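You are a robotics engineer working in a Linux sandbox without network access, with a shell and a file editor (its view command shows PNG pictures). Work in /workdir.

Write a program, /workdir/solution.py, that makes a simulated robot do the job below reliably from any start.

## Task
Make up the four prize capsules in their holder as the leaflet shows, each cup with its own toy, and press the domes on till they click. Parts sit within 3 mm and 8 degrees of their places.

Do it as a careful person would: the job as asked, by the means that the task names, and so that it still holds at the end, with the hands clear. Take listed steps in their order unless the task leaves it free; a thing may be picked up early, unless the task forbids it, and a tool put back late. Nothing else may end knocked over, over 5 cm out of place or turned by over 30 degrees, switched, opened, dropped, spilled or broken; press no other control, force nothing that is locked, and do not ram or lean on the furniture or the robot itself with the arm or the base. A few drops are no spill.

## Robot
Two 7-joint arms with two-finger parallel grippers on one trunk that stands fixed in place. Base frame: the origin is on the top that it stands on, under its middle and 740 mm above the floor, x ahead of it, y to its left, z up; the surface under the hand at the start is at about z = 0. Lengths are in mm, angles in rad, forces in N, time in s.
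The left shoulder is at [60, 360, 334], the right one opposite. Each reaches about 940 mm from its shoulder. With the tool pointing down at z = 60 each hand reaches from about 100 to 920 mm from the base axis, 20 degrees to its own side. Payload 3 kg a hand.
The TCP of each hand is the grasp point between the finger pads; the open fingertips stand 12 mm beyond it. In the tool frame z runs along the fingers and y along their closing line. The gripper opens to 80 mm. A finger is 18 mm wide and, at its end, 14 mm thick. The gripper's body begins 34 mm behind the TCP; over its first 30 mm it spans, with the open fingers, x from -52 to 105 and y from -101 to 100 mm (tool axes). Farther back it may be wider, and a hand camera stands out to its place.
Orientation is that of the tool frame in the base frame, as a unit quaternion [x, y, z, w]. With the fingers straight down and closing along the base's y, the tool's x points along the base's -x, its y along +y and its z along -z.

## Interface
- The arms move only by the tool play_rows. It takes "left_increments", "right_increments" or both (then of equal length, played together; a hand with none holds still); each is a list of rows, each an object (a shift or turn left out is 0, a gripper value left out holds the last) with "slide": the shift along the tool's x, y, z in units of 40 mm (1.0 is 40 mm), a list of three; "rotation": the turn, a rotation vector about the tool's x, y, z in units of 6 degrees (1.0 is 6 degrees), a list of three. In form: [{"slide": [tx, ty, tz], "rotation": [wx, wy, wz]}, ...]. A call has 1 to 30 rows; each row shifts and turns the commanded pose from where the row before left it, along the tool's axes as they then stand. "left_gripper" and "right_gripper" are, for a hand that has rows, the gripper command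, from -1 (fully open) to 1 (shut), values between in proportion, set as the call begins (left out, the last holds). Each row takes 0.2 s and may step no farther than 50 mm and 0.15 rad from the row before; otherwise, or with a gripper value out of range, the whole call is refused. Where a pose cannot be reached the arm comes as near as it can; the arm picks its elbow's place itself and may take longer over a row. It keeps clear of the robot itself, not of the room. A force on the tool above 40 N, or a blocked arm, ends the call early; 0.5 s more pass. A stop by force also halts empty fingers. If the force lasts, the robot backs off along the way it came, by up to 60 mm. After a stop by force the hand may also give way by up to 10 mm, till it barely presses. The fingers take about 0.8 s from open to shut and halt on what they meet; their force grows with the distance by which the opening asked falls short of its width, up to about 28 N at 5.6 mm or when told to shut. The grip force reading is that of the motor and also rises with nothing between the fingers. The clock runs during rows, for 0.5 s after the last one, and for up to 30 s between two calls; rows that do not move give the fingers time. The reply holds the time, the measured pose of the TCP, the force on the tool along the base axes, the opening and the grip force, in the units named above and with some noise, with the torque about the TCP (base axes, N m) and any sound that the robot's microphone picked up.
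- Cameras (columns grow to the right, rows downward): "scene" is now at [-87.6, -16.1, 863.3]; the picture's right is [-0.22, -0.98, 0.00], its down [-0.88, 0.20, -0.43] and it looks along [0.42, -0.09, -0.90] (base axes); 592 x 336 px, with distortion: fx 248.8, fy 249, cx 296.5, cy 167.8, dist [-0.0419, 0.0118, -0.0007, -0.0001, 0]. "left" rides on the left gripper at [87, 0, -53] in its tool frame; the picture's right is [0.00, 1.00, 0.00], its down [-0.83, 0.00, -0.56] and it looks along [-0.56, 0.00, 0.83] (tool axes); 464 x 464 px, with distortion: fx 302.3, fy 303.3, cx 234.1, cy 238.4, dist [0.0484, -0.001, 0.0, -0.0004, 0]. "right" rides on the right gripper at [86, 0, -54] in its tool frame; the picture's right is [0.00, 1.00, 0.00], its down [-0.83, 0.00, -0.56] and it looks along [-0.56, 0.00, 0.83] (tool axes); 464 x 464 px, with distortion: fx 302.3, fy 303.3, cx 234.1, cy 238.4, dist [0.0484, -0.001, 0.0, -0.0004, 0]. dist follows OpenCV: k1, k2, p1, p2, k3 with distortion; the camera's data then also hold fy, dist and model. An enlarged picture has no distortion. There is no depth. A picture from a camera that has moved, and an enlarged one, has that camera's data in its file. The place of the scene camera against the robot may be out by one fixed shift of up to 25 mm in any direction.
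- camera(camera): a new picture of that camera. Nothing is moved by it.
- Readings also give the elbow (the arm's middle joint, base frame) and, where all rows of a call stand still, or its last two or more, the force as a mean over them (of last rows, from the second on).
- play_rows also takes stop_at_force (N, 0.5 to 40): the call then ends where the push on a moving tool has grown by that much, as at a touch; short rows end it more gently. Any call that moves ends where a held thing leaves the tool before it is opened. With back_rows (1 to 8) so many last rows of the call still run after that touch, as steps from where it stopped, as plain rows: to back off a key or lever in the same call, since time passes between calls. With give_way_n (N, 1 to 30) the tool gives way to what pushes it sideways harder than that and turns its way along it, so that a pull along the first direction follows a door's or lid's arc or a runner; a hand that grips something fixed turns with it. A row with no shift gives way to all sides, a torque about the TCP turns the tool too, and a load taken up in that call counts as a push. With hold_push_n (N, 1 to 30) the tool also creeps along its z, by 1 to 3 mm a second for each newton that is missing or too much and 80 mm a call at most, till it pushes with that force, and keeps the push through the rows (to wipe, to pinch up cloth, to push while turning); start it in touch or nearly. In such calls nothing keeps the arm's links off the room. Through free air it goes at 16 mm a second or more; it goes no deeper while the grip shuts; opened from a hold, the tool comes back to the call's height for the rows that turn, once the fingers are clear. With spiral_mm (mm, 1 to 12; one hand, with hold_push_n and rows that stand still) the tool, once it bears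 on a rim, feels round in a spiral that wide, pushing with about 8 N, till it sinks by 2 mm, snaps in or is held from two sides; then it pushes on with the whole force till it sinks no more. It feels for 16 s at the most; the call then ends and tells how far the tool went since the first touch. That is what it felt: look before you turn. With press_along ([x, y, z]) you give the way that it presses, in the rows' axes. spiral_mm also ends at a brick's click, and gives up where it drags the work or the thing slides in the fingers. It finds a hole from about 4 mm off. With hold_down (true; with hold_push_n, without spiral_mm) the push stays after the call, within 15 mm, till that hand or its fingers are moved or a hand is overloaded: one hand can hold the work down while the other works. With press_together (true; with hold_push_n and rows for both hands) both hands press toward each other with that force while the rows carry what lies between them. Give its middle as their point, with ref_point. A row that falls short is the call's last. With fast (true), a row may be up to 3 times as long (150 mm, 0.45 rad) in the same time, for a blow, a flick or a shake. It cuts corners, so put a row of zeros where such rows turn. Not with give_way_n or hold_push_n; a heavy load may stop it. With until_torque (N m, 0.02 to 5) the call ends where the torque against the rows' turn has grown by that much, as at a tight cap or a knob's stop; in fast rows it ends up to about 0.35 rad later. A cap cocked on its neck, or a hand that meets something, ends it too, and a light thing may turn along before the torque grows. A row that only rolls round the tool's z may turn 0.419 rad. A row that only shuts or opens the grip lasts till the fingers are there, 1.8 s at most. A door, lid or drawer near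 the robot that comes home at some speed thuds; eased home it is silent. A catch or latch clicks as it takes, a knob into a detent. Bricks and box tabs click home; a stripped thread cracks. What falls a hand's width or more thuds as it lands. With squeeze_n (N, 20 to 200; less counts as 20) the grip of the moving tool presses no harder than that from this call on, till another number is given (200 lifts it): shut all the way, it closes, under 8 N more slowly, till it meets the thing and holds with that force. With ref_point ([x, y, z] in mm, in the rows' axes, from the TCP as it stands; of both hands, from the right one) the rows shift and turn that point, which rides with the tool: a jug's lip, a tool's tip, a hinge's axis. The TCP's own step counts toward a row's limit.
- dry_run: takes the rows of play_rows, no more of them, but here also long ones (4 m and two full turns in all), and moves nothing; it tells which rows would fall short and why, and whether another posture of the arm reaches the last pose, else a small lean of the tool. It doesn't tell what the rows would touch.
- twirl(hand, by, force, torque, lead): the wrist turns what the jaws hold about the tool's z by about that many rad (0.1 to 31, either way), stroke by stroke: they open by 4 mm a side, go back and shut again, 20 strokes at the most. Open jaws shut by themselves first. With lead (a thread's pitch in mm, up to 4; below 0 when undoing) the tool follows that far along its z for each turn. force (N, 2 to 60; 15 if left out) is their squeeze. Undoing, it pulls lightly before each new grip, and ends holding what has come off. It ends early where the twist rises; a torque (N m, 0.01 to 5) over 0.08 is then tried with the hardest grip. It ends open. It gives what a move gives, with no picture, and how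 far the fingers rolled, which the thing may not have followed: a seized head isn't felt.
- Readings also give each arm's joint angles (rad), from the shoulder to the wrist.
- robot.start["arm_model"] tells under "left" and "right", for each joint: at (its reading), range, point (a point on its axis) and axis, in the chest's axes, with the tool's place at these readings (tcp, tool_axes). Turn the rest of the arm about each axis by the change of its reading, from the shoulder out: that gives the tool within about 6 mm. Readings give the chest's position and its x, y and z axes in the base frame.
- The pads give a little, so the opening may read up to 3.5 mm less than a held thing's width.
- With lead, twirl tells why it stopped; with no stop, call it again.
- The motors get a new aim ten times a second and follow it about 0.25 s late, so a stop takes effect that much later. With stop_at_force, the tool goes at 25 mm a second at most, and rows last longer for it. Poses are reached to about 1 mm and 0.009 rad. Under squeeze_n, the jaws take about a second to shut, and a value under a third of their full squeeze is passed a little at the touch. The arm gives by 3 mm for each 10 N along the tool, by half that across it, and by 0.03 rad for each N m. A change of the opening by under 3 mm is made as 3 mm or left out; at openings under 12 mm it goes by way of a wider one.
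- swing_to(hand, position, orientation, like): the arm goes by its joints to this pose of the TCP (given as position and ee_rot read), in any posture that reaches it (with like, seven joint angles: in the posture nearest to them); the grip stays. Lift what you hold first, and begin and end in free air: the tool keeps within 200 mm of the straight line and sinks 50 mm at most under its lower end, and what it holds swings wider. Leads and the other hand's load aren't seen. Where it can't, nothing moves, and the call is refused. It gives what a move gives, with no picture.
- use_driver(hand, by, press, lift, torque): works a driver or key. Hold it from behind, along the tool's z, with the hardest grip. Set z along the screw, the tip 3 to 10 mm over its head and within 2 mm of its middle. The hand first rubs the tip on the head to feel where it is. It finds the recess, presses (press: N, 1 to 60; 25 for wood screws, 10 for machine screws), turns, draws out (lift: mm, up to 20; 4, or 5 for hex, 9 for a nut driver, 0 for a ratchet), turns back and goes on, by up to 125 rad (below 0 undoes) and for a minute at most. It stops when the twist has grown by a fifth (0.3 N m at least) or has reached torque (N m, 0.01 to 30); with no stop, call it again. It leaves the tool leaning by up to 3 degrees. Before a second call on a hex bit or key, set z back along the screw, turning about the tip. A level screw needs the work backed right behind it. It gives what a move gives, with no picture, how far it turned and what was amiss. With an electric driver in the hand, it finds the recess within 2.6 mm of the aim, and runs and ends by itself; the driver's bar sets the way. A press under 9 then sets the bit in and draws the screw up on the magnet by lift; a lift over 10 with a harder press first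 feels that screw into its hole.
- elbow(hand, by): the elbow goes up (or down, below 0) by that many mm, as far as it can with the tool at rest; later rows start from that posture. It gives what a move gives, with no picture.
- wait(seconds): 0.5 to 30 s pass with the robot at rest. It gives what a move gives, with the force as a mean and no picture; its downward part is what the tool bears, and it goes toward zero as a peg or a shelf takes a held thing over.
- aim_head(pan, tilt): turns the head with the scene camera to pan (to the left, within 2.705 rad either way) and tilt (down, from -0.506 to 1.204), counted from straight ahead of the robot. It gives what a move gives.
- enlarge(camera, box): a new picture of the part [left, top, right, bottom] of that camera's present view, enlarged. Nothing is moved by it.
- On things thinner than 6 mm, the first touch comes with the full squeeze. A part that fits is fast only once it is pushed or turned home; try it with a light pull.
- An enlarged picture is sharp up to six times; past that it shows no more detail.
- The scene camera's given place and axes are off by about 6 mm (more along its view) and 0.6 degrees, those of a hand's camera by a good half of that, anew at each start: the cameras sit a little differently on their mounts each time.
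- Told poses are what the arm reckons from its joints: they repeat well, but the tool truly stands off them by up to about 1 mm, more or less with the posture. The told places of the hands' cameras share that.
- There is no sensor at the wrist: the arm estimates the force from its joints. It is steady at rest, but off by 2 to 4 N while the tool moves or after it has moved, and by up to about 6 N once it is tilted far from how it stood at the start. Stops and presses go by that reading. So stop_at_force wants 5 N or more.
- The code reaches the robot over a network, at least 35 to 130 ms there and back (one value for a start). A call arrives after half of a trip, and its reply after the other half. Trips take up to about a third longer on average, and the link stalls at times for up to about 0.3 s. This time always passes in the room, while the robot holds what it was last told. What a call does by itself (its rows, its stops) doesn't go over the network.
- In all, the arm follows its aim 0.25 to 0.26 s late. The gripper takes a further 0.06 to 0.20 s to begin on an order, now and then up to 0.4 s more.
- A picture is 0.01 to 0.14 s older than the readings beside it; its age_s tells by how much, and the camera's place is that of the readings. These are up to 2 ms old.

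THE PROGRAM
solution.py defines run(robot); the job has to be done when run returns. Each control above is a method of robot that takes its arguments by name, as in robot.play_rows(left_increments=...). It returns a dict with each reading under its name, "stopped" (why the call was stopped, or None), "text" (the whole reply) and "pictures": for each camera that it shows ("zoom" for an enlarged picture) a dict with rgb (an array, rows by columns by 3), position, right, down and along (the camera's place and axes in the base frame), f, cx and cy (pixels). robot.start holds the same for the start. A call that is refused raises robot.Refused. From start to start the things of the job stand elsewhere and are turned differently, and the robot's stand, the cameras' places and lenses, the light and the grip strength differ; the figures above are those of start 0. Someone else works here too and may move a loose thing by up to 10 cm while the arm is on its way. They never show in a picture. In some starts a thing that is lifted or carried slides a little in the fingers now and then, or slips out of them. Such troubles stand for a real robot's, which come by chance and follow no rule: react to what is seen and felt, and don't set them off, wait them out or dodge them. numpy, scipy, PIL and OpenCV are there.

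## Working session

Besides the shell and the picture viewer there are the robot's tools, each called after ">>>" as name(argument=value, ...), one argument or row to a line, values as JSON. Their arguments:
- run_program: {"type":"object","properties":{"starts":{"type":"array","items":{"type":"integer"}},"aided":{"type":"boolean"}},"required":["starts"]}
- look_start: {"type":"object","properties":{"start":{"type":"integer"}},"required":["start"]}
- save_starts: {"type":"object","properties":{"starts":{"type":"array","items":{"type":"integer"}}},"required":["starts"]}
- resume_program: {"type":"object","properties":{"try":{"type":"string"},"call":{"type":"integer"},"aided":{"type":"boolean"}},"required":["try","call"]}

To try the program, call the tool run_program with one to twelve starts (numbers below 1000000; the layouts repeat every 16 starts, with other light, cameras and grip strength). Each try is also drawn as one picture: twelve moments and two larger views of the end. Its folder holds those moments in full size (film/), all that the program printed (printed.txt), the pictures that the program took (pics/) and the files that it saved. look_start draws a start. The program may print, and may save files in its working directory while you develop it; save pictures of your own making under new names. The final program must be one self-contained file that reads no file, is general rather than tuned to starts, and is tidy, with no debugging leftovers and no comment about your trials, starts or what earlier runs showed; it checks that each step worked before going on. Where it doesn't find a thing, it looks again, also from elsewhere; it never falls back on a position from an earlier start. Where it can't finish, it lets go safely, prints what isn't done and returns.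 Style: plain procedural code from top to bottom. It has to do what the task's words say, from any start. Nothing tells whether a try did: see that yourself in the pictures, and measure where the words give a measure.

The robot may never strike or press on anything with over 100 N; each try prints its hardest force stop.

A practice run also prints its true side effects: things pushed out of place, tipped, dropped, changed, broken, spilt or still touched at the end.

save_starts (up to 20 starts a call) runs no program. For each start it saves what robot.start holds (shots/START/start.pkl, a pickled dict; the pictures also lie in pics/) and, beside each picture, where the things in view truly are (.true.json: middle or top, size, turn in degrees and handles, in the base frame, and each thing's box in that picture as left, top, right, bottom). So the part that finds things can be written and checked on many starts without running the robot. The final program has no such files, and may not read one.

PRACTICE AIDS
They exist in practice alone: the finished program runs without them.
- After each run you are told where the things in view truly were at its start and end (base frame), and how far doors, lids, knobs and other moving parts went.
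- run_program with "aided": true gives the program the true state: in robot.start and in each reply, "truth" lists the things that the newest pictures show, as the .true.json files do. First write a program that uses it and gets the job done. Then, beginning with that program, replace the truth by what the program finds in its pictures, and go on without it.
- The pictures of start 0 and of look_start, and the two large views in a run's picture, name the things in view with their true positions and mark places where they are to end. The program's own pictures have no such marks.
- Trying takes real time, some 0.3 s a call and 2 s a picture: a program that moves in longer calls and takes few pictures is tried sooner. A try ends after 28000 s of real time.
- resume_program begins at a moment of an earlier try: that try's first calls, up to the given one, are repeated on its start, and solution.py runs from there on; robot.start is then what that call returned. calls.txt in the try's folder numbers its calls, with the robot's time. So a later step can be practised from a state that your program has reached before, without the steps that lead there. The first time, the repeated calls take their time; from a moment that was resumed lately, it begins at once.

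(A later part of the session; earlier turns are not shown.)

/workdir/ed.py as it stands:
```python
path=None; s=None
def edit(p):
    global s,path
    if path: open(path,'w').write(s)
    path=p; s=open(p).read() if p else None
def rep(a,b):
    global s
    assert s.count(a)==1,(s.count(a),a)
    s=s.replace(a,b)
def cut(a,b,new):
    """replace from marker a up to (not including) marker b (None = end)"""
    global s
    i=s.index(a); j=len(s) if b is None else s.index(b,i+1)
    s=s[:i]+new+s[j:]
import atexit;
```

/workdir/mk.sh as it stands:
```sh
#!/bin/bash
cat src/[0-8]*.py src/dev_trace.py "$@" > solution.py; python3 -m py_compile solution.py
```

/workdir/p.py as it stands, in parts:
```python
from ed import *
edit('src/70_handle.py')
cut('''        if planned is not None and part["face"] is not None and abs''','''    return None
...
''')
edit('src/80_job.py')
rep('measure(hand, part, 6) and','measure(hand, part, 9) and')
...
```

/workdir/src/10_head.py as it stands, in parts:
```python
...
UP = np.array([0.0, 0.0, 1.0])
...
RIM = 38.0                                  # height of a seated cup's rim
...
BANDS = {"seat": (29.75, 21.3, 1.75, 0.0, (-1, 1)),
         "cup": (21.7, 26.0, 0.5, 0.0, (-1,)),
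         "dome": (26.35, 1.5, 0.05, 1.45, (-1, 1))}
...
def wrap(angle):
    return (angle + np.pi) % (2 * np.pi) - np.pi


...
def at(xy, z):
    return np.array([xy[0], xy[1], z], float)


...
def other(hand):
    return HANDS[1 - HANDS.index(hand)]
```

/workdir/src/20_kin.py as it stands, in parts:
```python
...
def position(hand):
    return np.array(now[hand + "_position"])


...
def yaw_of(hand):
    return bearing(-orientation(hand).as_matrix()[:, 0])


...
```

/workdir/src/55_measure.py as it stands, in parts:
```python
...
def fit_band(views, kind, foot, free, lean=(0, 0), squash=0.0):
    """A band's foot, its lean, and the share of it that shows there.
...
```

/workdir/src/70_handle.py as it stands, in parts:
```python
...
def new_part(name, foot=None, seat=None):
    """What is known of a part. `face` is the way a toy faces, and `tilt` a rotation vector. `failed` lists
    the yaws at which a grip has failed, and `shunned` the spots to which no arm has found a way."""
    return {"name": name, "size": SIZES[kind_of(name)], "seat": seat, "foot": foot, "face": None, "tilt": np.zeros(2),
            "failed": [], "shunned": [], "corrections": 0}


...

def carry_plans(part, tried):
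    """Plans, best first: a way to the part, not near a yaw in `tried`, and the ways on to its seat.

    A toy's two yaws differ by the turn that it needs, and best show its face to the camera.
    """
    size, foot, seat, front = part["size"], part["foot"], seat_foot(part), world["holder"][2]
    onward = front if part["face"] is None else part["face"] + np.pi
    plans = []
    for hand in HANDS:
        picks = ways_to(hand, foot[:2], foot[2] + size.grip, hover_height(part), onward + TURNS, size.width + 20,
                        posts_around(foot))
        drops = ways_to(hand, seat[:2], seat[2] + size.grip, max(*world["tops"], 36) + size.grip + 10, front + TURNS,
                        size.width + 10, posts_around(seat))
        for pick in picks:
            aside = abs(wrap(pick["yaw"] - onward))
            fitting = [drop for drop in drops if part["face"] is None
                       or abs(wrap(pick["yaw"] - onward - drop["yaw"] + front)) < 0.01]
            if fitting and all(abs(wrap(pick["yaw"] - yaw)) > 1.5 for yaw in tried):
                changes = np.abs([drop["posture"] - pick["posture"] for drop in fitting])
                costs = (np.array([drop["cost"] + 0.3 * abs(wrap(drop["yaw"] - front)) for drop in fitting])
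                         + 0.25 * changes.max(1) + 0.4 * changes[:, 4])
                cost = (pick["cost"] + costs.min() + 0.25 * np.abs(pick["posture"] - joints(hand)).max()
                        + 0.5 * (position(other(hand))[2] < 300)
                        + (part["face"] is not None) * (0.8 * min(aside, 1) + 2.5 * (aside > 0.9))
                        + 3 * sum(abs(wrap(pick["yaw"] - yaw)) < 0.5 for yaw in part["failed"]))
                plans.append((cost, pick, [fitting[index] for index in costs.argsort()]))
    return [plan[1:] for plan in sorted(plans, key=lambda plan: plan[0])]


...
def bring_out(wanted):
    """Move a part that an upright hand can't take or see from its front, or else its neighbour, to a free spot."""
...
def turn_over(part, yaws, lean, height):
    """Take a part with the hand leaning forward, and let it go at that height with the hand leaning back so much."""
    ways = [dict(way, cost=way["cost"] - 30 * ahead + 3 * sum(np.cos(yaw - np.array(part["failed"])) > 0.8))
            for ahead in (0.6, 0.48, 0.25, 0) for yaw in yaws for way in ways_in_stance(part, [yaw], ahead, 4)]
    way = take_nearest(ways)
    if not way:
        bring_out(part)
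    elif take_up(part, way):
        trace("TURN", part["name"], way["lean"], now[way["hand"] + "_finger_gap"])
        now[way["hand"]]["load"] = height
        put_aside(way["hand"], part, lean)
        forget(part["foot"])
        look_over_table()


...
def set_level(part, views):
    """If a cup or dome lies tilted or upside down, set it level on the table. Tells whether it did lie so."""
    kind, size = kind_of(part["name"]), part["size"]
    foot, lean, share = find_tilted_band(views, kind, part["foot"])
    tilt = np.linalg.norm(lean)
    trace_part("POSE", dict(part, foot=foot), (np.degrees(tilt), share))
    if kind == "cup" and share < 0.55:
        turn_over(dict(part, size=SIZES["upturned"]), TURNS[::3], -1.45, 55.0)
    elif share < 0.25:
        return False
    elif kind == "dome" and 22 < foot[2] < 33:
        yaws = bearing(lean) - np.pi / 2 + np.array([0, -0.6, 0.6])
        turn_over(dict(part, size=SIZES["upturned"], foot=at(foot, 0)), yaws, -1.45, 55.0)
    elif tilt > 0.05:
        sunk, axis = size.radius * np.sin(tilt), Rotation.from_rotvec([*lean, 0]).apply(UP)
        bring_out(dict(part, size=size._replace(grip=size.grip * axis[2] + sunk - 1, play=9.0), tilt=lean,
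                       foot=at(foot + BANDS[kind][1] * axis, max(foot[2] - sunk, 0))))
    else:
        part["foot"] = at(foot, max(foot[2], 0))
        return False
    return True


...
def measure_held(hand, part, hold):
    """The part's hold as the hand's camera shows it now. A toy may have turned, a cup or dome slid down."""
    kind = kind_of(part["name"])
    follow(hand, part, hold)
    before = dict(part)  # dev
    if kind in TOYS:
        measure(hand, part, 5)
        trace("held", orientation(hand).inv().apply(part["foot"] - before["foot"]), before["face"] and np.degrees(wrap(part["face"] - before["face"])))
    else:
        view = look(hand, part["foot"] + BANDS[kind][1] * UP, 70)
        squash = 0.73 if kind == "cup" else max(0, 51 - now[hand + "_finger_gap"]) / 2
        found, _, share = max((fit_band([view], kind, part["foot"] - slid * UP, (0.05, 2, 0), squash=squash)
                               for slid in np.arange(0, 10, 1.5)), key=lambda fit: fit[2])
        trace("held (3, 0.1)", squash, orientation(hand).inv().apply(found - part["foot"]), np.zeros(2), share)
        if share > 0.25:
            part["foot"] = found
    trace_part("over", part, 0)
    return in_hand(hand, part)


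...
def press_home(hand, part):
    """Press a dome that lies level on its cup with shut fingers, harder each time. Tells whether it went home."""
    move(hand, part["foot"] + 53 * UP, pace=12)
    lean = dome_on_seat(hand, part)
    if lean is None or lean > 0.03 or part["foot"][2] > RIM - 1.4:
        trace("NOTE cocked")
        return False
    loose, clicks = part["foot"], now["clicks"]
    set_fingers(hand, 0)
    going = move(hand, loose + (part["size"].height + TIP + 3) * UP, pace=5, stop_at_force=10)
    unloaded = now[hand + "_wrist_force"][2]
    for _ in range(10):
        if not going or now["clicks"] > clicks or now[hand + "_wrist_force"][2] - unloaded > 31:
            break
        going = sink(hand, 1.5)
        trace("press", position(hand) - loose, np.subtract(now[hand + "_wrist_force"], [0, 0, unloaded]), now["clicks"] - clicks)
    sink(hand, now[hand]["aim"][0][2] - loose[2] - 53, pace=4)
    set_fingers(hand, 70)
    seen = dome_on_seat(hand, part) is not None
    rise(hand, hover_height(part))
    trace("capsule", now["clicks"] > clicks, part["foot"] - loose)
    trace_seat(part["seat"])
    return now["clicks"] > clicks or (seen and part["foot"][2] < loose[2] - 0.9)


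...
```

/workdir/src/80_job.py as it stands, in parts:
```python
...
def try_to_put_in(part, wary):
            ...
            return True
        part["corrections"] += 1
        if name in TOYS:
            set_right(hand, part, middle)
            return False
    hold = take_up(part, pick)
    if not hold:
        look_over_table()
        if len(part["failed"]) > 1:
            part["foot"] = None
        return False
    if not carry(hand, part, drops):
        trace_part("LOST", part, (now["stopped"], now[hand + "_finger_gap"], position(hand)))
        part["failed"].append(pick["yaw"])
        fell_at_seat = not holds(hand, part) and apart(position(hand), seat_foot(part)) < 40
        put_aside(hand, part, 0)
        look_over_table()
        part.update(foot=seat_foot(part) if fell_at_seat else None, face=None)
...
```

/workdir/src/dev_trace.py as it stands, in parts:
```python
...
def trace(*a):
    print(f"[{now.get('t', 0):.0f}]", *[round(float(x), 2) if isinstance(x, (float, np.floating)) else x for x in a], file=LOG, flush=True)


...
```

```bash
cd /workdir && cp -r src src_bak54 && cat > tmp_ed.py <<'EOF'
from ed import *
edit('src/70_handle.py')
rep('''        sunk, axis = size.radius * np.sin(tilt), Rotation.from_rotvec([*lean, 0]).apply(UP)
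        bring_out(dict(part, size=size._replace(grip=size.grip * axis[2] + sunk - 1, play=9.0), tilt=lean,
                       foot=at(foot + BANDS[kind][1] * axis, max(foot[2] - sunk, 0))))
''','''        point = foot + Rotation.from_rotvec([*lean, 0]).apply(size.grip * UP)
        low = max(foot[2] - size.radius * np.sin(tilt), 0)
        bring_out(dict(part, size=size._replace(grip=point[2] - low, play=9.0), tilt=lean, foot=at(point, low)))
''')
rep('''                               for slid in np.arange(0, 10, 1.5)), key=lambda fit: fit[2])
''','''                               for slid in np.arange(0, 10, 1.5)), key=lambda fit: fit[2])
        if kind == "dome":
            found = fit_band([view], kind, found, (0.5, 0.5, 0), squash=squash)[0]
''')
rep('''                costs = (np.array([drop["cost"] + 0.3 * abs(wrap(drop["yaw"] - front)) for drop in fitting])
                         + 0.25 * changes.max(1) + 0.4 * changes[:, 4])
''','''                costs = (np.array([drop["cost"] + 0.3 * abs(wrap(drop["yaw"] - front)) + 3 * failures(part, drop["yaw"])
                                   for drop in fitting]) + 0.25 * changes.max(1) + 0.4 * changes[:, 4])
''')
rep('''                        + 0.5 * (position(other(hand))[2] < 300)
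                        + (part["face"] is not None) * (0.8 * min(aside, 1) + 2.5 * (aside > 0.9))
                        + 3 * sum(abs(wrap(pick["yaw"] - yaw)) < 0.5 for yaw in part["failed"]))
''','''                        + 0.5 * (position(other(hand))[2] < 300) + 3 * failures(part, pick["yaw"])
                        + (part["face"] is not None) * (0.8 * min(aside, 1) + 2.5 * (aside > 0.9)))
''')
rep('''def carry_plans(part, tried):''','''def failures(part, yaw):
    """How often the part has been handled in vain with the hand at about this yaw."""
    return sum(abs(wrap(yaw - failed)) < 0.6 for failed in part["failed"])


def carry_plans(part, tried):''')
rep('''    ways = [dict(way, cost=way["cost"] - 30 * ahead + 3 * sum(np.cos(yaw - np.array(part["failed"])) > 0.8))
''','''    ways = [dict(way, cost=way["cost"] - 30 * ahead + 3 * failures(part, yaw))
''')
rep('''    if lean is None or lean > 0.03 or part["foot"][2] > RIM - 1.4:
        trace("NOTE cocked")
        return False
''','''    if lean is None or lean > 0.03 or part["foot"][2] > RIM - 1.4:
        trace("NOTE cocked")
        part["failed"].append(yaw_of(hand))
        return False
''')
rep('''    """What is known of a part. `face` is the way a toy faces, and `tilt` a rotation vector. `failed` lists
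    the yaws at which a grip has failed, and `shunned` the spots to which no arm has found a way."""''','''    """What is known of a part. `face` is the way a toy faces, and `tilt` a rotation vector. `failed` lists
    the hand's yaws in goes that failed, and `shunned` the spots to which no arm has found a way."""''')
edit('src/80_job.py')
rep('''        if len(part["failed"]) > 1:
''','''        if len(part["failed"]) > 1 and part["foot"][2] < 6:
''')
edit(None)
EOF
python3 tmp_ed.py && ./mk.sh; grep -n "cocked" runs/054*/trace.txt | head
```

```text
628:[1116] NOTE cocked
646:[1142] NOTE cocked
663:[1166] NOTE cocked
682:[1193] NOTE cocked
702:[1221] NOTE cocked
718:[1245] NOTE cocked
```

>>> run_program(
  starts=[60,61,62,63,64,65,66,67,68,69,70,71],
  aided=true,
)

```text
start 60: the program ran to its end; ended at 598 s after 422 calls; force stops 0; side effects: none; picture: runs/055_start60/film.png
truly, at the start (base frame, mm): pink capsule cup middle [241.0, 226.0, 13.0], turned -121.0 degrees; toy doll middle [253.0, -387.0, 16.0], turned 116.0 degrees; blue capsule cup middle [336.0, 318.0, 13.0], turned 21.0 degrees; toy cat middle [432.0, -223.0, 18.0], turned 48.0 degrees; orange capsule cup middle [435.0, 86.0, 13.0], turned 164.0 degrees; toy chick middle [264.0, -124.0, 16.0], turned -76.0 degrees; purple capsule cup middle [110.0, 47.0, 13.0], turned 175.0 degrees; toy frog middle [185.0, -26.0, 15.0], turned -153.0 degrees; clear capsule dome middle [455.0, -288.0, 16.0], turned 75.0 degrees; clear capsule dome middle [435.0, -114.0, 16.0], turned -67.0 degrees; clear capsule dome middle [160.0, -190.0, 16.0], turned 21.0 degrees; capsule leaflet middle [630.0, -213.0, 133.0], turned -91.0 degrees
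truly, at the end (base frame, mm): pink capsule cup middle [340.0, -11.0, 25.0], turned 179.0 degrees; toy doll middle [341.0, -11.0, 32.0], turned -91.0 degrees; blue capsule cup middle [340.0, -90.0, 25.0], turned 66.0 degrees; toy cat middle [340.0, -90.0, 34.0], turned -90.0 degrees; orange capsule cup middle [340.0, -170.0, 25.0], turned 158.0 degrees; toy chick middle [340.0, -170.0, 32.0], turned -90.0 degrees; purple capsule cup middle [341.0, -250.0, 25.0], turned -110.0 degrees; toy frog middle [341.0, -250.0, 31.0], turned -90.0 degrees; clear capsule dome middle [340.0, -170.0, 50.0], turned 59.0 degrees; clear capsule dome middle [341.0, -250.0, 50.0], turned -23.0 degrees; clear capsule dome middle [340.0, -11.0, 50.0], turned 52.0 degrees; clear capsule dome middle [340.0, -90.0, 50.0], turned 65.0 degrees

start 61: the program ran to its end; ended at 544 s after 397 calls; force stops 0; side effects: none; picture: runs/055_start61/film.png
truly, at the start (base frame, mm): pink capsule cup middle [81.0, 93.0, 13.0], turned -43.0 degrees; toy doll middle [318.0, -171.0, 16.0], turned 13.0 degrees; blue capsule cup middle [444.0, 70.0, 13.0], turned -176.0 degrees; toy cat middle [517.0, 377.0, 18.0], turned -159.0 degrees; orange capsule cup middle [433.0, 288.0, 13.0], turned 9.0 degrees; toy chick middle [408.0, 150.0, 16.0], turned -120.0 degrees; toy frog middle [234.0, 263.0, 15.0], turned 78.0 degrees; clear capsule dome middle [425.0, -132.0, 16.0], turned -140.0 degrees; clear capsule dome middle [185.0, -147.0, 16.0], turned 89.0 degrees; clear capsule dome middle [153.0, -53.0, 16.0], turned 27.0 degrees; clear capsule dome middle [359.0, -323.0, 16.0], turned -132.0 degrees; capsule leaflet middle [625.0, 97.0, 133.0], turned -83.0 degrees
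truly, at the end (base frame, mm): pink capsule cup middle [339.0, 190.0, 25.0], turned 152.0 degrees; toy doll middle [339.0, 190.0, 32.0], turned -90.0 degrees; blue capsule cup middle [340.0, 110.0, 25.0], turned -161.0 degrees; toy cat middle [340.0, 110.0, 34.0], turned -90.0 degrees; orange capsule cup middle [340.0, 29.0, 25.0], turned 54.0 degrees; toy chick middle [340.0, 30.0, 32.0], turned -91.0 degrees; purple capsule cup middle [340.0, -49.0, 25.0], turned 141.0 degrees; toy frog middle [340.0, -50.0, 31.0], turned -90.0 degrees; clear capsule dome middle [340.0, 110.0, 50.0], turned -95.0 degrees; clear capsule dome middle [340.0, 29.0, 50.0], turned 134.0 degrees; clear capsule dome middle [339.0, 190.0, 50.0], turned 42.0 degrees; clear capsule dome middle [340.0, -49.0, 50.0], turned -72.0 degrees; dish cloth middle [551.0, -799.0, 41.0], its own corners [[393.0, -954.0, 41.0], [696.0, -957.0, 42.0], [704.0, -653.0, 41.0], [401.0, -651.0, 41.0]], 100% lying open

start 62: the program ran to its end; ended at 547 s after 381 calls; force stops 0; side effects: none; picture: runs/055_start62/film.png
truly, at the start (base frame, mm): pink capsule cup middle [434.0, 397.0, 13.0], turned 24.0 degrees; toy doll middle [253.0, 74.0, 16.0], turned 46.0 degrees; blue capsule cup middle [134.0, 115.0, 13.0], turned -17.0 degrees; toy cat middle [421.0, -197.0, 18.0], turned 151.0 degrees; orange capsule cup middle [69.0, 217.0, 13.0], turned -150.0 degrees; toy chick middle [233.0, -138.0, 16.0], turned -104.0 degrees; purple capsule cup middle [471.0, 305.0, 13.0], turned 128.0 degrees; toy frog middle [183.0, -90.0, 15.0], turned -168.0 degrees; clear capsule dome middle [183.0, -209.0, 16.0], turned 71.0 degrees; clear capsule dome middle [275.0, -468.0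, 16.0], turned 178.0 degrees; clear capsule dome middle [434.0, -33.0, 16.0], turned -105.0 degrees; clear capsule dome middle [391.0, -345.0, 16.0], turned -81.0 degrees; capsule leaflet middle [616.0, 7.0, 133.0], turned -101.0 degrees; gift box leaflet middle [901.0, 330.0, 133.0], turned 90.0 degrees
truly, at the end (base frame, mm): pink capsule cup middle [339.0, 90.0, 25.0], turned 10.0 degrees; toy doll middle [340.0, 90.0, 32.0], turned -90.0 degrees; blue capsule cup middle [340.0, 9.0, 25.0], turned -52.0 degrees; toy cat middle [340.0, 9.0, 34.0], turned -89.0 degrees; orange capsule cup middle [339.0, -70.0, 25.0], turned 155.0 degrees; toy chick middle [340.0, -69.0, 32.0], turned -89.0 degrees; purple capsule cup middle [340.0, -150.0, 25.0], turned 113.0 degrees; toy frog middle [339.0, -151.0, 31.0], turned -89.0 degrees; clear capsule dome middle [340.0, 9.0, 50.0], turned 131.0 degrees; clear capsule dome middle [340.0, -150.0, 50.0], turned -47.0 degrees; clear capsule dome middle [339.0, 90.0, 50.0], turned 15.0 degrees; clear capsule dome middle [339.0, -70.0, 50.0], turned -7.0 degrees

start 63: the program ran to its end; ended at 555 s after 397 calls; force stops 0; side effects: none; picture: runs/055_start63/film.png
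truly, at the start (base frame, mm): pink capsule cup middle [399.0, 330.0, 13.0], turned -4.0 degrees; toy doll middle [425.0, 107.0, 16.0], turned -68.0 degrees; blue capsule cup middle [92.0, 183.0, 13.0], turned 76.0 degrees; toy cat middle [397.0, 402.0, 18.0], turned -30.0 degrees; orange capsule cup middle [208.0, 142.0, 13.0], turned 81.0 degrees; toy chick middle [264.0, 35.0, 16.0], turned -99.0 degrees; purple capsule cup middle [189.0, 278.0, 13.0], turned 106.0 degrees; toy frog middle [438.0, 238.0, 15.0], turned 78.0 degrees; clear capsule dome middle [428.0, 5.0, 16.0], turned 66.0 degrees; clear capsule dome middle [251.0, -258.0, 16.0], turned -152.0 degrees; clear capsule dome middle [390.0, -211.0, 16.0], turned -116.0 degrees; clear capsule dome middle [248.0, -392.0, 16.0], turned -59.0 degrees; capsule leaflet middle [599.0, 13.0, 133.0], turned -91.0 degrees
truly, at the end (base frame, mm): pink capsule cup middle [339.0, 190.0, 25.0], turned -5.0 degrees; toy doll middle [340.0, 190.0, 32.0], turned -92.0 degrees; blue capsule cup middle [340.0, 110.0, 25.0], turned 47.0 degrees; toy cat middle [340.0, 109.0, 34.0], turned -90.0 degrees; orange capsule cup middle [340.0, 29.0, 25.0], turned 81.0 degrees; toy chick middle [339.0, 30.0, 32.0], turned -90.0 degrees; purple capsule cup middle [340.0, -50.0, 25.0], turned 62.0 degrees; toy frog middle [340.0, -50.0, 31.0], turned -91.0 degrees; clear capsule dome middle [339.0, 190.0, 50.0], turned -55.0 degrees; clear capsule dome middle [340.0, 29.0, 50.0], turned -93.0 degrees; clear capsule dome middle [340.0, 110.0, 50.0], turned -56.0 degrees; clear capsule dome middle [340.0, -50.0, 50.0], turned 166.0 degrees; dish cloth middle [551.0, -799.0, 41.0], its own corners [[393.0, -954.0, 41.0],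 [696.0, -957.0, 42.0], [704.0, -653.0, 41.0], [401.0, -651.0, 41.0]], 100% lying open

start 64: the program ran to its end; ended at 581 s after 402 calls; force stops 0; side effects: none; picture: runs/055_start64/film.png
truly, at the start (base frame, mm): pink capsule cup middle [82.0, 184.0, 13.0], turned 34.0 degrees; toy doll middle [198.0, -45.0, 16.0], turned 23.0 degrees; blue capsule cup middle [312.0, 185.0, 13.0], turned 163.0 degrees; toy cat middle [306.0, 258.0, 18.0], turned 10.0 degrees; orange capsule cup middle [229.0, 289.0, 13.0], turned -108.0 degrees; toy chick middle [118.0, -204.0, 16.0], turned 118.0 degrees; purple capsule cup middle [391.0, 300.0, 13.0], turned -136.0 degrees; toy frog middle [197.0, 8.0, 15.0], turned 126.0 degrees; clear capsule dome middle [216.0, -342.0, 16.0], turned 37.0 degrees; clear capsule dome middle [400.0, -273.0, 16.0], turned 149.0 degrees; clear capsule dome middle [82.0, -117.0, 16.0], turned 34.0 degrees; clear capsule dome middle [193.0, -434.0, 16.0], turned -82.0 degrees; capsule leaflet middle [575.0, 34.0, 133.0], turned -83.0 degrees
truly, at the end (base frame, mm): pink capsule cup middle [289.0, 40.0, 25.0], turned -11.0 degrees; toy doll middle [289.0, 40.0, 32.0], turned -91.0 degrees; blue capsule cup middle [291.0, -40.0, 25.0], turned 178.0 degrees; toy cat middle [291.0, -40.0, 34.0], turned -90.0 degrees; orange capsule cup middle [291.0, -120.0, 25.0], turned 161.0 degrees; toy chick middle [290.0, -120.0, 32.0], turned -92.0 degrees; purple capsule cup middle [290.0, -200.0, 25.0], turned -150.0 degrees; toy frog middle [291.0, -200.0, 31.0], turned -90.0 degrees; clear capsule dome middle [291.0, -120.0, 50.0], turned 135.0 degrees; clear capsule dome middle [291.0, -40.0, 50.0], turned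 120.0 degrees; clear capsule dome middle [289.0, 40.0, 50.0], turned 169.0 degrees; clear capsule dome middle [290.0, -200.0, 50.0], turned -178.0 degrees

start 65: the program ran to its end; ended at 622 s after 441 calls; force stops 0; side effects: none; picture: runs/055_start65/film.png
truly, at the start (base frame, mm): pink capsule cup middle [233.0, 306.0, 13.0], turned 98.0 degrees; toy doll middle [262.0, -239.0, 16.0], turned 16.0 degrees; blue capsule cup middle [210.0, 135.0, 13.0], turned -11.0 degrees; toy cat middle [176.0, -242.0, 18.0], turned 148.0 degrees; orange capsule cup middle [445.0, -29.0, 13.0], turned -89.0 degrees; toy chick middle [367.0, -490.0, 16.0], turned -82.0 degrees; purple capsule cup middle [210.0, -93.0, 13.0], turned 52.0 degrees; toy frog middle [405.0, -182.0, 15.0], turned -104.0 degrees; clear capsule dome middle [195.0, -389.0, 16.0], turned -62.0 degrees; clear capsule dome middle [428.0, -462.0, 16.0], turned -180.0 degrees; clear capsule dome middle [284.0, -431.0, 16.0], turned 121.0 degrees; clear capsule dome middle [395.0, -591.0, 16.0], turned -163.0 degrees; capsule leaflet middle [619.0, -154.0, 133.0], turned -89.0 degrees
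truly, at the end (base frame, mm): pink capsule cup middle [340.0, -10.0, 25.0], turned -8.0 degrees; toy doll middle [340.0, -11.0, 32.0], turned -90.0 degrees; blue capsule cup middle [340.0, -90.0, 25.0], turned -27.0 degrees; toy cat middle [341.0, -91.0, 34.0], turned -90.0 degrees; orange capsule cup middle [341.0, -170.0, 25.0], turned -104.0 degrees; toy chick middle [340.0, -170.0, 32.0], turned -91.0 degrees; purple capsule cup middle [341.0, -250.0, 25.0], turned 82.0 degrees; toy frog middle [340.0, -250.0, 31.0], turned -90.0 degrees; clear capsule dome middle [341.0, -250.0, 50.0], turned -27.0 degrees; clear capsule dome middle [340.0, -90.0, 50.0], turned -59.0 degrees; clear capsule dome middle [340.0, -10.0, 50.0], turned 31.0 degrees; clear capsule dome middle [341.0, -170.0, 50.0], turned -104.0 degrees

start 66: the program ran to its end; ended at 551 s after 406 calls; force stops 0; side effects: none; picture: runs/055_start66/film.png
truly, at the start (base frame, mm): pink capsule cup middle [413.0, 207.0, 13.0], turned 65.0 degrees; toy doll middle [412.0, -326.0, 16.0], turned -104.0 degrees; blue capsule cup middle [484.0, 337.0, 13.0], turned -51.0 degrees; toy cat middle [473.0, 81.0, 18.0], turned 173.0 degrees; orange capsule cup middle [241.0, 124.0, 13.0], turned -25.0 degrees; toy chick middle [222.0, -39.0, 16.0], turned 14.0 degrees; purple capsule cup middle [283.0, 261.0, 13.0], turned -164.0 degrees; toy frog middle [481.0, 134.0, 15.0], turned 174.0 degrees; clear capsule dome middle [262.0, -409.0, 16.0], turned 126.0 degrees; clear capsule dome middle [175.0, -198.0, 16.0], turned 146.0 degrees; clear capsule dome middle [448.0, -25.0, 16.0], turned -136.0 degrees; clear capsule dome middle [407.0, -538.0, 16.0], turned 43.0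 degrees; capsule leaflet middle [632.0, -27.0, 133.0], turned -88.0 degrees; gift box leaflet middle [901.0, 280.0, 133.0], turned 90.0 degrees
truly, at the end (base frame, mm): pink capsule cup middle [340.0, 40.0, 25.0], turned 96.0 degrees; toy doll middle [340.0, 40.0, 32.0], turned -90.0 degrees; blue capsule cup middle [340.0, -40.0, 25.0], turned -51.0 degrees; toy cat middle [340.0, -40.0, 34.0], turned -91.0 degrees; orange capsule cup middle [340.0, -120.0, 25.0], turned -25.0 degrees; toy chick middle [340.0, -120.0, 32.0], turned -91.0 degrees; purple capsule cup middle [341.0, -200.0, 25.0], turned 120.0 degrees; toy frog middle [341.0, -200.0, 31.0], turned -92.0 degrees; clear capsule dome middle [341.0, -200.0, 50.0], turned 154.0 degrees; clear capsule dome middle [340.0, -40.0, 50.0], turned -169.0 degrees; clear capsule dome middle [340.0, 40.0, 50.0], turned -151.0 degrees; clear capsule dome middle [340.0, -120.0, 50.0], turned 178.0 degrees

start 67: the program ran to its end; ended at 607 s after 427 calls; force stops 0; side effects: none; picture: runs/055_start67/film.png
truly, at the start (base frame, mm): pink capsule cup middle [180.0, -80.0, 13.0], turned -157.0 degrees; toy doll middle [229.0, 125.0, 16.0], turned 54.0 degrees; blue capsule cup middle [310.0, 155.0, 13.0], turned -140.0 degrees; toy cat middle [235.0, -264.0, 18.0], turned -169.0 degrees; orange capsule cup middle [314.0, 339.0, 13.0], turned 96.0 degrees; toy chick middle [282.0, -512.0, 16.0], turned 133.0 degrees; purple capsule cup middle [444.0, -117.0, 13.0], turned 71.0 degrees; toy frog middle [93.0, 215.0, 15.0], turned -27.0 degrees; clear capsule dome middle [447.0, -353.0, 16.0], turned 132.0 degrees; clear capsule dome middle [273.0, -200.0, 16.0], turned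 -87.0 degrees; clear capsule dome middle [447.0, -255.0, 16.0], turned -158.0 degrees; capsule leaflet middle [632.0, -41.0, 133.0], turned -95.0 degrees
truly, at the end (base frame, mm): pink capsule cup middle [340.0, -10.0, 25.0], turned -67.0 degrees; toy doll middle [340.0, -9.0, 32.0], turned -90.0 degrees; blue capsule cup middle [340.0, -91.0, 25.0], turned -125.0 degrees; toy cat middle [340.0, -91.0, 34.0], turned -93.0 degrees; orange capsule cup middle [340.0, -170.0, 25.0], turned 141.0 degrees; toy chick middle [340.0, -170.0, 32.0], turned -91.0 degrees; purple capsule cup middle [341.0, -250.0, 25.0], turned 56.0 degrees; toy frog middle [341.0, -249.0, 31.0], turned -89.0 degrees; clear capsule dome middle [340.0, -170.0, 50.0], turned 147.0 degrees; clear capsule dome middle [340.0, -10.0, 50.0], turned -57.0 degrees; clear capsule dome middle [340.0, -91.0, 50.0], turned 127.0 degrees; clear capsule dome middle [341.0, -250.0, 50.0], turned 56.0 degrees

start 68: the program ran to its end; ended at 712 s after 476 calls; force stops 0; side effects: none; picture: runs/055_start68/film.png
truly, at the start (base frame, mm): pink capsule cup middle [472.0, 117.0, 13.0], turned -42.0 degrees; toy doll middle [256.0, -126.0, 16.0], turned -85.0 degrees; blue capsule cup middle [175.0, 4.0, 13.0], turned -135.0 degrees; toy cat middle [269.0, -25.0, 18.0], turned -21.0 degrees; orange capsule cup middle [429.0, -102.0, 13.0], turned 145.0 degrees; purple capsule cup middle [175.0, 261.0, 13.0], turned -96.0 degrees; toy frog middle [239.0, -208.0, 15.0], turned -13.0 degrees; clear capsule dome middle [277.0, -377.0, 16.0], turned -28.0 degrees; clear capsule dome middle [439.0, -273.0, 16.0], turned 34.0 degrees; clear capsule dome middle [173.0,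 -101.0, 16.0], turned -152.0 degrees; clear capsule dome middle [377.0, -432.0, 16.0], turned -120.0 degrees; capsule leaflet middle [624.0, -154.0, 133.0], turned -96.0 degrees; gift box leaflet middle [901.0, 230.0, 133.0], turned 90.0 degrees
truly, at the end (base frame, mm): pink capsule cup middle [340.0, -10.0, 25.0], turned -117.0 degrees; toy doll middle [339.0, -11.0, 32.0], turned -90.0 degrees; blue capsule cup middle [340.0, -90.0, 25.0], turned 147.0 degrees; toy cat middle [341.0, -89.0, 34.0], turned -90.0 degrees; orange capsule cup middle [340.0, -170.0, 25.0], turned 130.0 degrees; toy chick middle [340.0, -170.0, 32.0], turned -90.0 degrees; purple capsule cup middle [341.0, -250.0, 25.0], turned 165.0 degrees; toy frog middle [341.0, -249.0, 31.0], turned -90.0 degrees; clear capsule dome middle [340.0, -170.0, 50.0], turned 54.0 degrees; clear capsule dome middle [340.0, -90.0, 50.0], turned -26.0 degrees; clear capsule dome middle [340.0, -10.0, 50.0], turned -136.0 degrees; clear capsule dome middle [341.0, -250.0, 50.0], turned -91.0 degrees

start 69: the program ran to its end; ended at 575 s after 392 calls; force stops 0; side effects: none; picture: runs/055_start69/film.png
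truly, at the start (base frame, mm): pink capsule cup middle [217.0, 192.0, 13.0], turned -25.0 degrees; toy doll middle [441.0, -195.0, 16.0], turned 13.0 degrees; blue capsule cup middle [428.0, 73.0, 13.0], turned -120.0 degrees; toy cat middle [130.0, -204.0, 18.0], turned -153.0 degrees; orange capsule cup middle [318.0, 124.0, 13.0], turned -47.0 degrees; toy chick middle [194.0, -335.0, 16.0], turned 66.0 degrees; purple capsule cup middle [248.0, -148.0, 13.0], turned -75.0 degrees; toy frog middle [439.0, -41.0, 15.0], turned -47.0 degrees; clear capsule dome middle [433.0, -486.0, 16.0], turned 76.0 degrees; clear capsule dome middle [244.0, -263.0, 16.0], turned -140.0 degrees; clear capsule dome middle [442.0, -336.0, 16.0], turned -108.0 degrees; capsule leaflet middle [621.0, -170.0, 133.0], turned -98.0 degrees
truly, at the end (base frame, mm): pink capsule cup middle [340.0, -110.0, 25.0], turned -85.0 degrees; toy doll middle [341.0, -110.0, 32.0], turned -90.0 degrees; blue capsule cup middle [340.0, -190.0, 25.0], turned -120.0 degrees; toy cat middle [340.0, -190.0, 34.0], turned -89.0 degrees; orange capsule cup middle [341.0, -270.0, 25.0], turned -17.0 degrees; toy chick middle [340.0, -270.0, 32.0], turned -90.0 degrees; purple capsule cup middle [340.0, -350.0, 25.0], turned -90.0 degrees; toy frog middle [339.0, -350.0, 31.0], turned -90.0 degrees; clear capsule dome middle [340.0, -350.0, 50.0], turned 139.0 degrees; clear capsule dome middle [341.0, -270.0, 50.0], turned 122.0 degrees; clear capsule dome middle [340.0, -110.0, 50.0], turned -155.0 degrees; clear capsule dome middle [340.0, -190.0, 50.0], turned -108.0 degrees

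start 70: the program ran to its end; ended at 627 s after 420 calls; force stops 0; side effects: none; picture: runs/055_start70/film.png
truly, at the start (base frame, mm): pink capsule cup middle [377.0, 467.0, 13.0], turned 85.0 degrees; toy doll middle [435.0, 416.0, 16.0], turned 0.0 degrees; blue capsule cup middle [432.0, 145.0, 13.0], turned -102.0 degrees; toy cat middle [226.0, 79.0, 18.0], turned -76.0 degrees; orange capsule cup middle [150.0, 227.0, 13.0], turned 35.0 degrees; toy chick middle [410.0, 349.0, 16.0], turned 172.0 degrees; purple capsule cup middle [246.0, 299.0, 13.0], turned 111.0 degrees; toy frog middle [250.0, -82.0, 15.0], turned 38.0 degrees; clear capsule dome middle [246.0, 192.0, 16.0], turned -79.0 degrees; clear capsule dome middle [157.0, -221.0, 16.0], turned 148.0 degrees; clear capsule dome middle [434.0, -230.0, 16.0], turned -76.0 degrees; clear capsule dome middle [115.0, -72.0, 16.0], turned 58.0 degrees; capsule leaflet middle [638.0, 183.0, 133.0], turned -85.0 degrees
truly, at the end (base frame, mm): pink capsule cup middle [339.0, 290.0, 25.0], turned 25.0 degrees; toy doll middle [339.0, 290.0, 32.0], turned -89.0 degrees; blue capsule cup middle [340.0, 210.0, 25.0], turned -88.0 degrees; toy cat middle [340.0, 210.0, 34.0], turned -90.0 degrees; orange capsule cup middle [340.0, 129.0, 25.0], turned -69.0 degrees; toy chick middle [340.0, 130.0, 32.0], turned -91.0 degrees; purple capsule cup middle [340.0, 50.0, 25.0], turned 20.0 degrees; toy frog middle [341.0, 50.0, 31.0], turned -89.0 degrees; clear capsule dome middle [339.0, 290.0, 50.0], turned -64.0 degrees; clear capsule dome middle [340.0, 50.0, 50.0], turned -150.0 degrees; clear capsule dome middle [340.0, 129.0, 50.0], turned 13.0 degrees; clear capsule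 dome middle [340.0, 210.0, 50.0], turned -167.0 degrees; dish cloth middle [551.0, -699.0, 41.0], its own corners [[393.0, -854.0, 41.0], [695.0, -857.0, 42.0], [704.0, -553.0, 41.0], [401.0, -551.0, 41.0]], 100% lying open

start 71: the program ran to its end; ended at 626 s after 429 calls; force stops 0; side effects: none; picture: runs/055_start71/film.png
truly, at the start (base frame, mm): pink capsule cup middle [283.0, 445.0, 13.0], turned -3.0 degrees; toy doll middle [212.0, 161.0, 16.0], turned 22.0 degrees; blue capsule cup middle [449.0, 266.0, 13.0], turned -116.0 degrees; toy cat middle [245.0, -6.0, 18.0], turned -66.0 degrees; orange capsule cup middle [453.0, 88.0, 13.0], turned 87.0 degrees; toy chick middle [245.0, 66.0, 16.0], turned 149.0 degrees; purple capsule cup middle [194.0, 247.0, 13.0], turned 5.0 degrees; toy frog middle [90.0, -152.0, 15.0], turned 35.0 degrees; clear capsule dome middle [340.0, -482.0, 16.0], turned 24.0 degrees; clear capsule dome middle [284.0, -253.0, 16.0], turned -170.0 degrees; clear capsule dome middle [465.0, -270.0, 16.0], turned -32.0 degrees; clear capsule dome middle [259.0, -104.0, 16.0], turned 56.0 degrees; capsule leaflet middle [635.0, -38.0, 133.0], turned -85.0 degrees
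truly, at the end (base frame, mm): pink capsule cup middle [339.0, 90.0, 25.0], turned -153.0 degrees; toy doll middle [339.0, 91.0, 32.0], turned -91.0 degrees; blue capsule cup middle [340.0, 10.0, 25.0], turned 169.0 degrees; toy cat middle [340.0, 10.0, 34.0], turned -90.0 degrees; orange capsule cup middle [340.0, -69.0, 25.0], turned 71.0 degrees; toy chick middle [341.0, -69.0, 32.0], turned -90.0 degrees; purple capsule cup middle [339.0, -150.0, 25.0], turned -103.0 degrees; toy frog middle [341.0, -149.0, 31.0], turned -90.0 degrees; clear capsule dome middle [339.0, -150.0, 50.0], turned 69.0 degrees; clear capsule dome middle [340.0, 10.0, 50.0], turned 145.0 degrees; clear capsule dome middle [340.0, -69.0, 50.0], turned -47.0 degrees; clear capsule dome middle [339.0, 90.0, 50.0], turned 101.0 degrees
```

```bash
cd /workdir && python3 sm.py 055
```

```text
## runs/055_start60 
[311] SET RIGHT frog -0.46 [3.   0.32 0.  ] -83.98  <frog 3 >
[444] STOPPED play_rows  5 (left hand): the held thing left the tool  <dome 2 >
[444] LOST dome [ 456.17 -286.93    0.09] None (None, 5.8, array([ 455.9, -286.4,   59.2])) | err [-36.83   4.07   0.09] tilt 0  <dome 2 >
[474] POSE dome [ 493.34 -290.54    0.8 ] None (0.9405227027312804, 0.6273148148148148) | err [0.34 0.46 0.8 ] tilt 0  <dome 2 >
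cup 1.5 dol 1.7/-1 dom 1.5 | cup 0.5 cat 0.5/0 dom 0.5 | cup 0.7 chi 0.7/0 dom 0.7 | cup 0.6 fro 0.6/0 dom 0.6 [598]
## runs/055_start61 
[334] SET RIGHT frog 0.03 [ 1.88  1.08 -0.  ] -60.27  <frog 3 >
[512] held (3, 0.1) 0.0 [ 0.09  0.07 -0.15] [0. 0.] 0.49  <dome 3 >
cup 1.0 dol 1.0/0 dom 1.0 | cup 0.3 cat 0.3/0 dom 0.3 | cup 1.3 chi 0.3/-1 dom 1.3 | cup 0.8 fro 0.4/0 dom 0.8 [544]
## runs/055_start62 
[123] BRING OUT orange cup right 0.3 3 3.48 [ 71.5 220.5   0. ]
[310] STOPPED play_rows  7 (left hand):   <chick 2 >
[516] held (3, 0.1) 0.0 [-0.11  0.3   0.03] [0. 0.] 0.34  <dome 3 >
cup 0.7 dol 0.5/0 dom 0.7 | cup 1.3 cat 1.3/1 dom 1.3 | cup 1.2 chi 0.7/1 dom 1.2 | cup 0.6 fro 2.0/1 dom 0.6 [547]
## runs/055_start63 
[148] BRING OUT purple cup right 0.42 4 25.96 [190. 279.   0.]
[259] SET RIGHT cat 0.03 [ 1.    0.84 -0.  ] -50.18  <cat 1 >
cup 0.8 dol 0.2/-2 dom 0.8 | cup 0.0 cat 1.0/0 dom 0.0 | cup 1.0 chi 1.2/0 dom 1.0 | cup 0.3 fro 0.3/-1 dom 0.3 [555]
## runs/055_start64 
[412] BRING OUT dome left 0.42 4 28.05 [ 214.  -340.5    0. ]
[494] BRING OUT dome right 0.3 3 14.22 [ 191.5 -433.5    0. ]
cup 0.8 dol 0.8/-1 dom 0.8 | cup 1.0 cat 1.0/0 dom 1.0 | cup 0.8 chi 0.4/-2 dom 0.8 | cup 0.6 fro 0.6/0 dom 0.6 [581]
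## runs/055_start65 
[291] SET RIGHT frog 1.11 [-5.24  0.64 -0.  ] 83.05  <frog 3 >
[301] SET RIGHT frog 0.94 [-4.59  0.11  0.  ] 88.59  <frog 3 >
[310] SET RIGHT frog 0.97 [-5.21  0.69 -0.  ] 82.44  <frog 3 >
[324] SET RIGHT frog 0.98 [-5.16  0.7  -0.  ] 82.26  <frog 3 >
[354] BRING OUT dome left 0.42 16 6.1 [ 196. -387.    0.]
[414] POSE dome [ 283.8  -430.76    0.48] None (1.1102888035897076, 0.6111111111111112) | err [-0.2   0.24  0.48] tilt 0  <dome 0 >
[589] held (3, 0.1) 0.0 [ 0.06  0.03 -0.07] [0. 0.] 0.47  <dome 3 >
cup 0.2 dol 1.2/0 dom 0.2 | cup 0.3 cat 1.4/0 dom 0.3 | cup 0.6 chi 0.4/-1 dom 0.6 | cup 0.5 fro 0.6/0 dom 0.5 [622]
## runs/055_start66 
[154] held (3, 0.1) 0.73 [-0.03 -0.02  4.19] [0. 0.] 0.69  <purple cup 3 >
[191] SET RIGHT doll -0.09 [-1.72 -0.94 -0.  ] -61.36  <doll 0 >
[327] SET RIGHT frog 1.35 [-1.56  2.41 -0.  ] 32.86  <frog 3 >
cup 1.0 dol 1.0/0 dom 1.0 | cup 0.4 cat 0.4/-1 dom 0.4 | cup 0.3 chi 0.3/-1 dom 0.3 | cup 1.9 fro 1.9/-2 dom 1.9 [551]
## runs/055_start67 
[299] BRING OUT frog right 0.3 3 12.36 [ 92.42 215.12   0.  ]
[364] SET RIGHT frog 0.38 [ 2.45  1.5  -0.  ] -58.44  <frog 3 >
[524] BRING OUT dome right 0.42 4 10.59 [ 130.14 -478.18    0.  ]
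cup 0.4 dol 0.7/0 dom 0.4 | cup 1.4 cat 1.4/-3 dom 1.4 | cup 0.8 chi 0.8/-1 dom 0.8 | cup 0.4 fro 0.7/1 dom 0.4 [607]
## runs/055_start68 
[101] STOPPED swing_to stopped (right hand): the held thing left the tool  <blue cup 1 >
[101] LOST blue cup [175.34   4.15   0.3 ] None ('stopped (right hand): the held thing left the tool  <blue cup 1 >
[131] POSE blue cup [222.43  -7.99   0.07] None (0.31424276290779385, 0.7222222222222222) | err [-0.57 -0.99  0.07] tilt 0  <blue cup 1 >
[206] BRING OUT purple cup right 0.42 4 23.36 [175.  262.5   0. ]
[332] POSE cat [268.53 -25.39   0.  ] None [  0.  -22.5] | err [-0.47 -0.39  0.  ] tilt 0  <cat 1 >
[336] BRING OUT cat left 0 0 96.05 [268.53 -25.39   0.  ]
[438] STOPPED play_rows  7 (right hand):   <chick 2 >
[484] SET RIGHT frog 1.19 [ 2.94 -5.89  0.  ] 26.54  <frog 3 >
[676] held (3, 0.1) 0.0 [ 0.08  0.21 -0.12] [0. 0.] 0.45  <dome 3 >
cup 0.7 dol 1.0/0 dom 0.7 | cup 0.5 cat 1.8/0 dom 0.5 | cup 0.3 chi 0.3/0 dom 0.3 | cup 1.0 fro 1.4/0 dom 1.0 [712]
## runs/055_start69 
[286] BRING OUT chick left 0.42 4 10.22 [ 194.91 -334.11    0.  ]
[313] STOPPED play_rows  3 (left hand):   <chick 2 >
cup 0.2 dol 1.0/0 dom 0.2 | cup 0.2 cat 0.2/1 dom 0.2 | cup 0.9 chi 0.2/0 dom 0.9 | cup 0.2 fro 1.2/0 dom 0.2 [575]
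## runs/055_start70 
[334] SET RIGHT frog 0.46 [-6.25  0.92 -0.  ] 81.63  <frog 3 >
[537] held (3, 0.1) 0.0 [ 0.1  -0.03 -0.11] [0. 0.] 0.47  <dome 3 >
[548] NOTE cocked  <dome 3 >
[564] held (3, 0.1) 0.0 [ 0.06 -0.02 -0.05] [0. 0.] 0.49  <dome 3 >
[575] NOTE cocked  <dome 3 >
cup 0.4 dol 0.4/1 dom 0.4 | cup 0.5 cat 0.5/0 dom 0.5 | cup 1.1 chi 0.3/-1 dom 1.1 | cup 0.2 fro 1.2/1 dom 0.2 [627]
## runs/055_start71 
[317] route None  <frog 3 >
[359] STOPPED swing_to stopped (right hand): the held thing left the tool  <frog 3 >
[359] LOST frog [  24.39 -158.99    0.  ] -52.7 ('stopped (right hand): the held thing left the tool  <frog 3 >
[385] POSE frog [ 418.95 -118.58    0.  ] None [0. 0.] | err [ 0.95 -1.58  0.  ] tilt 0  <frog 3 >
[426] SET RIGHT frog 8.19 [-0.95 -0.86 -0.  ] -7.34  <frog 3 >
cup 0.4 dol 1.3/-1 dom 0.4 | cup 0.4 cat 0.4/0 dom 0.4 | cup 1.3 chi 1.4/0 dom 1.3 | cup 1.9 fro 1.3/0 dom 1.9 [626]
```

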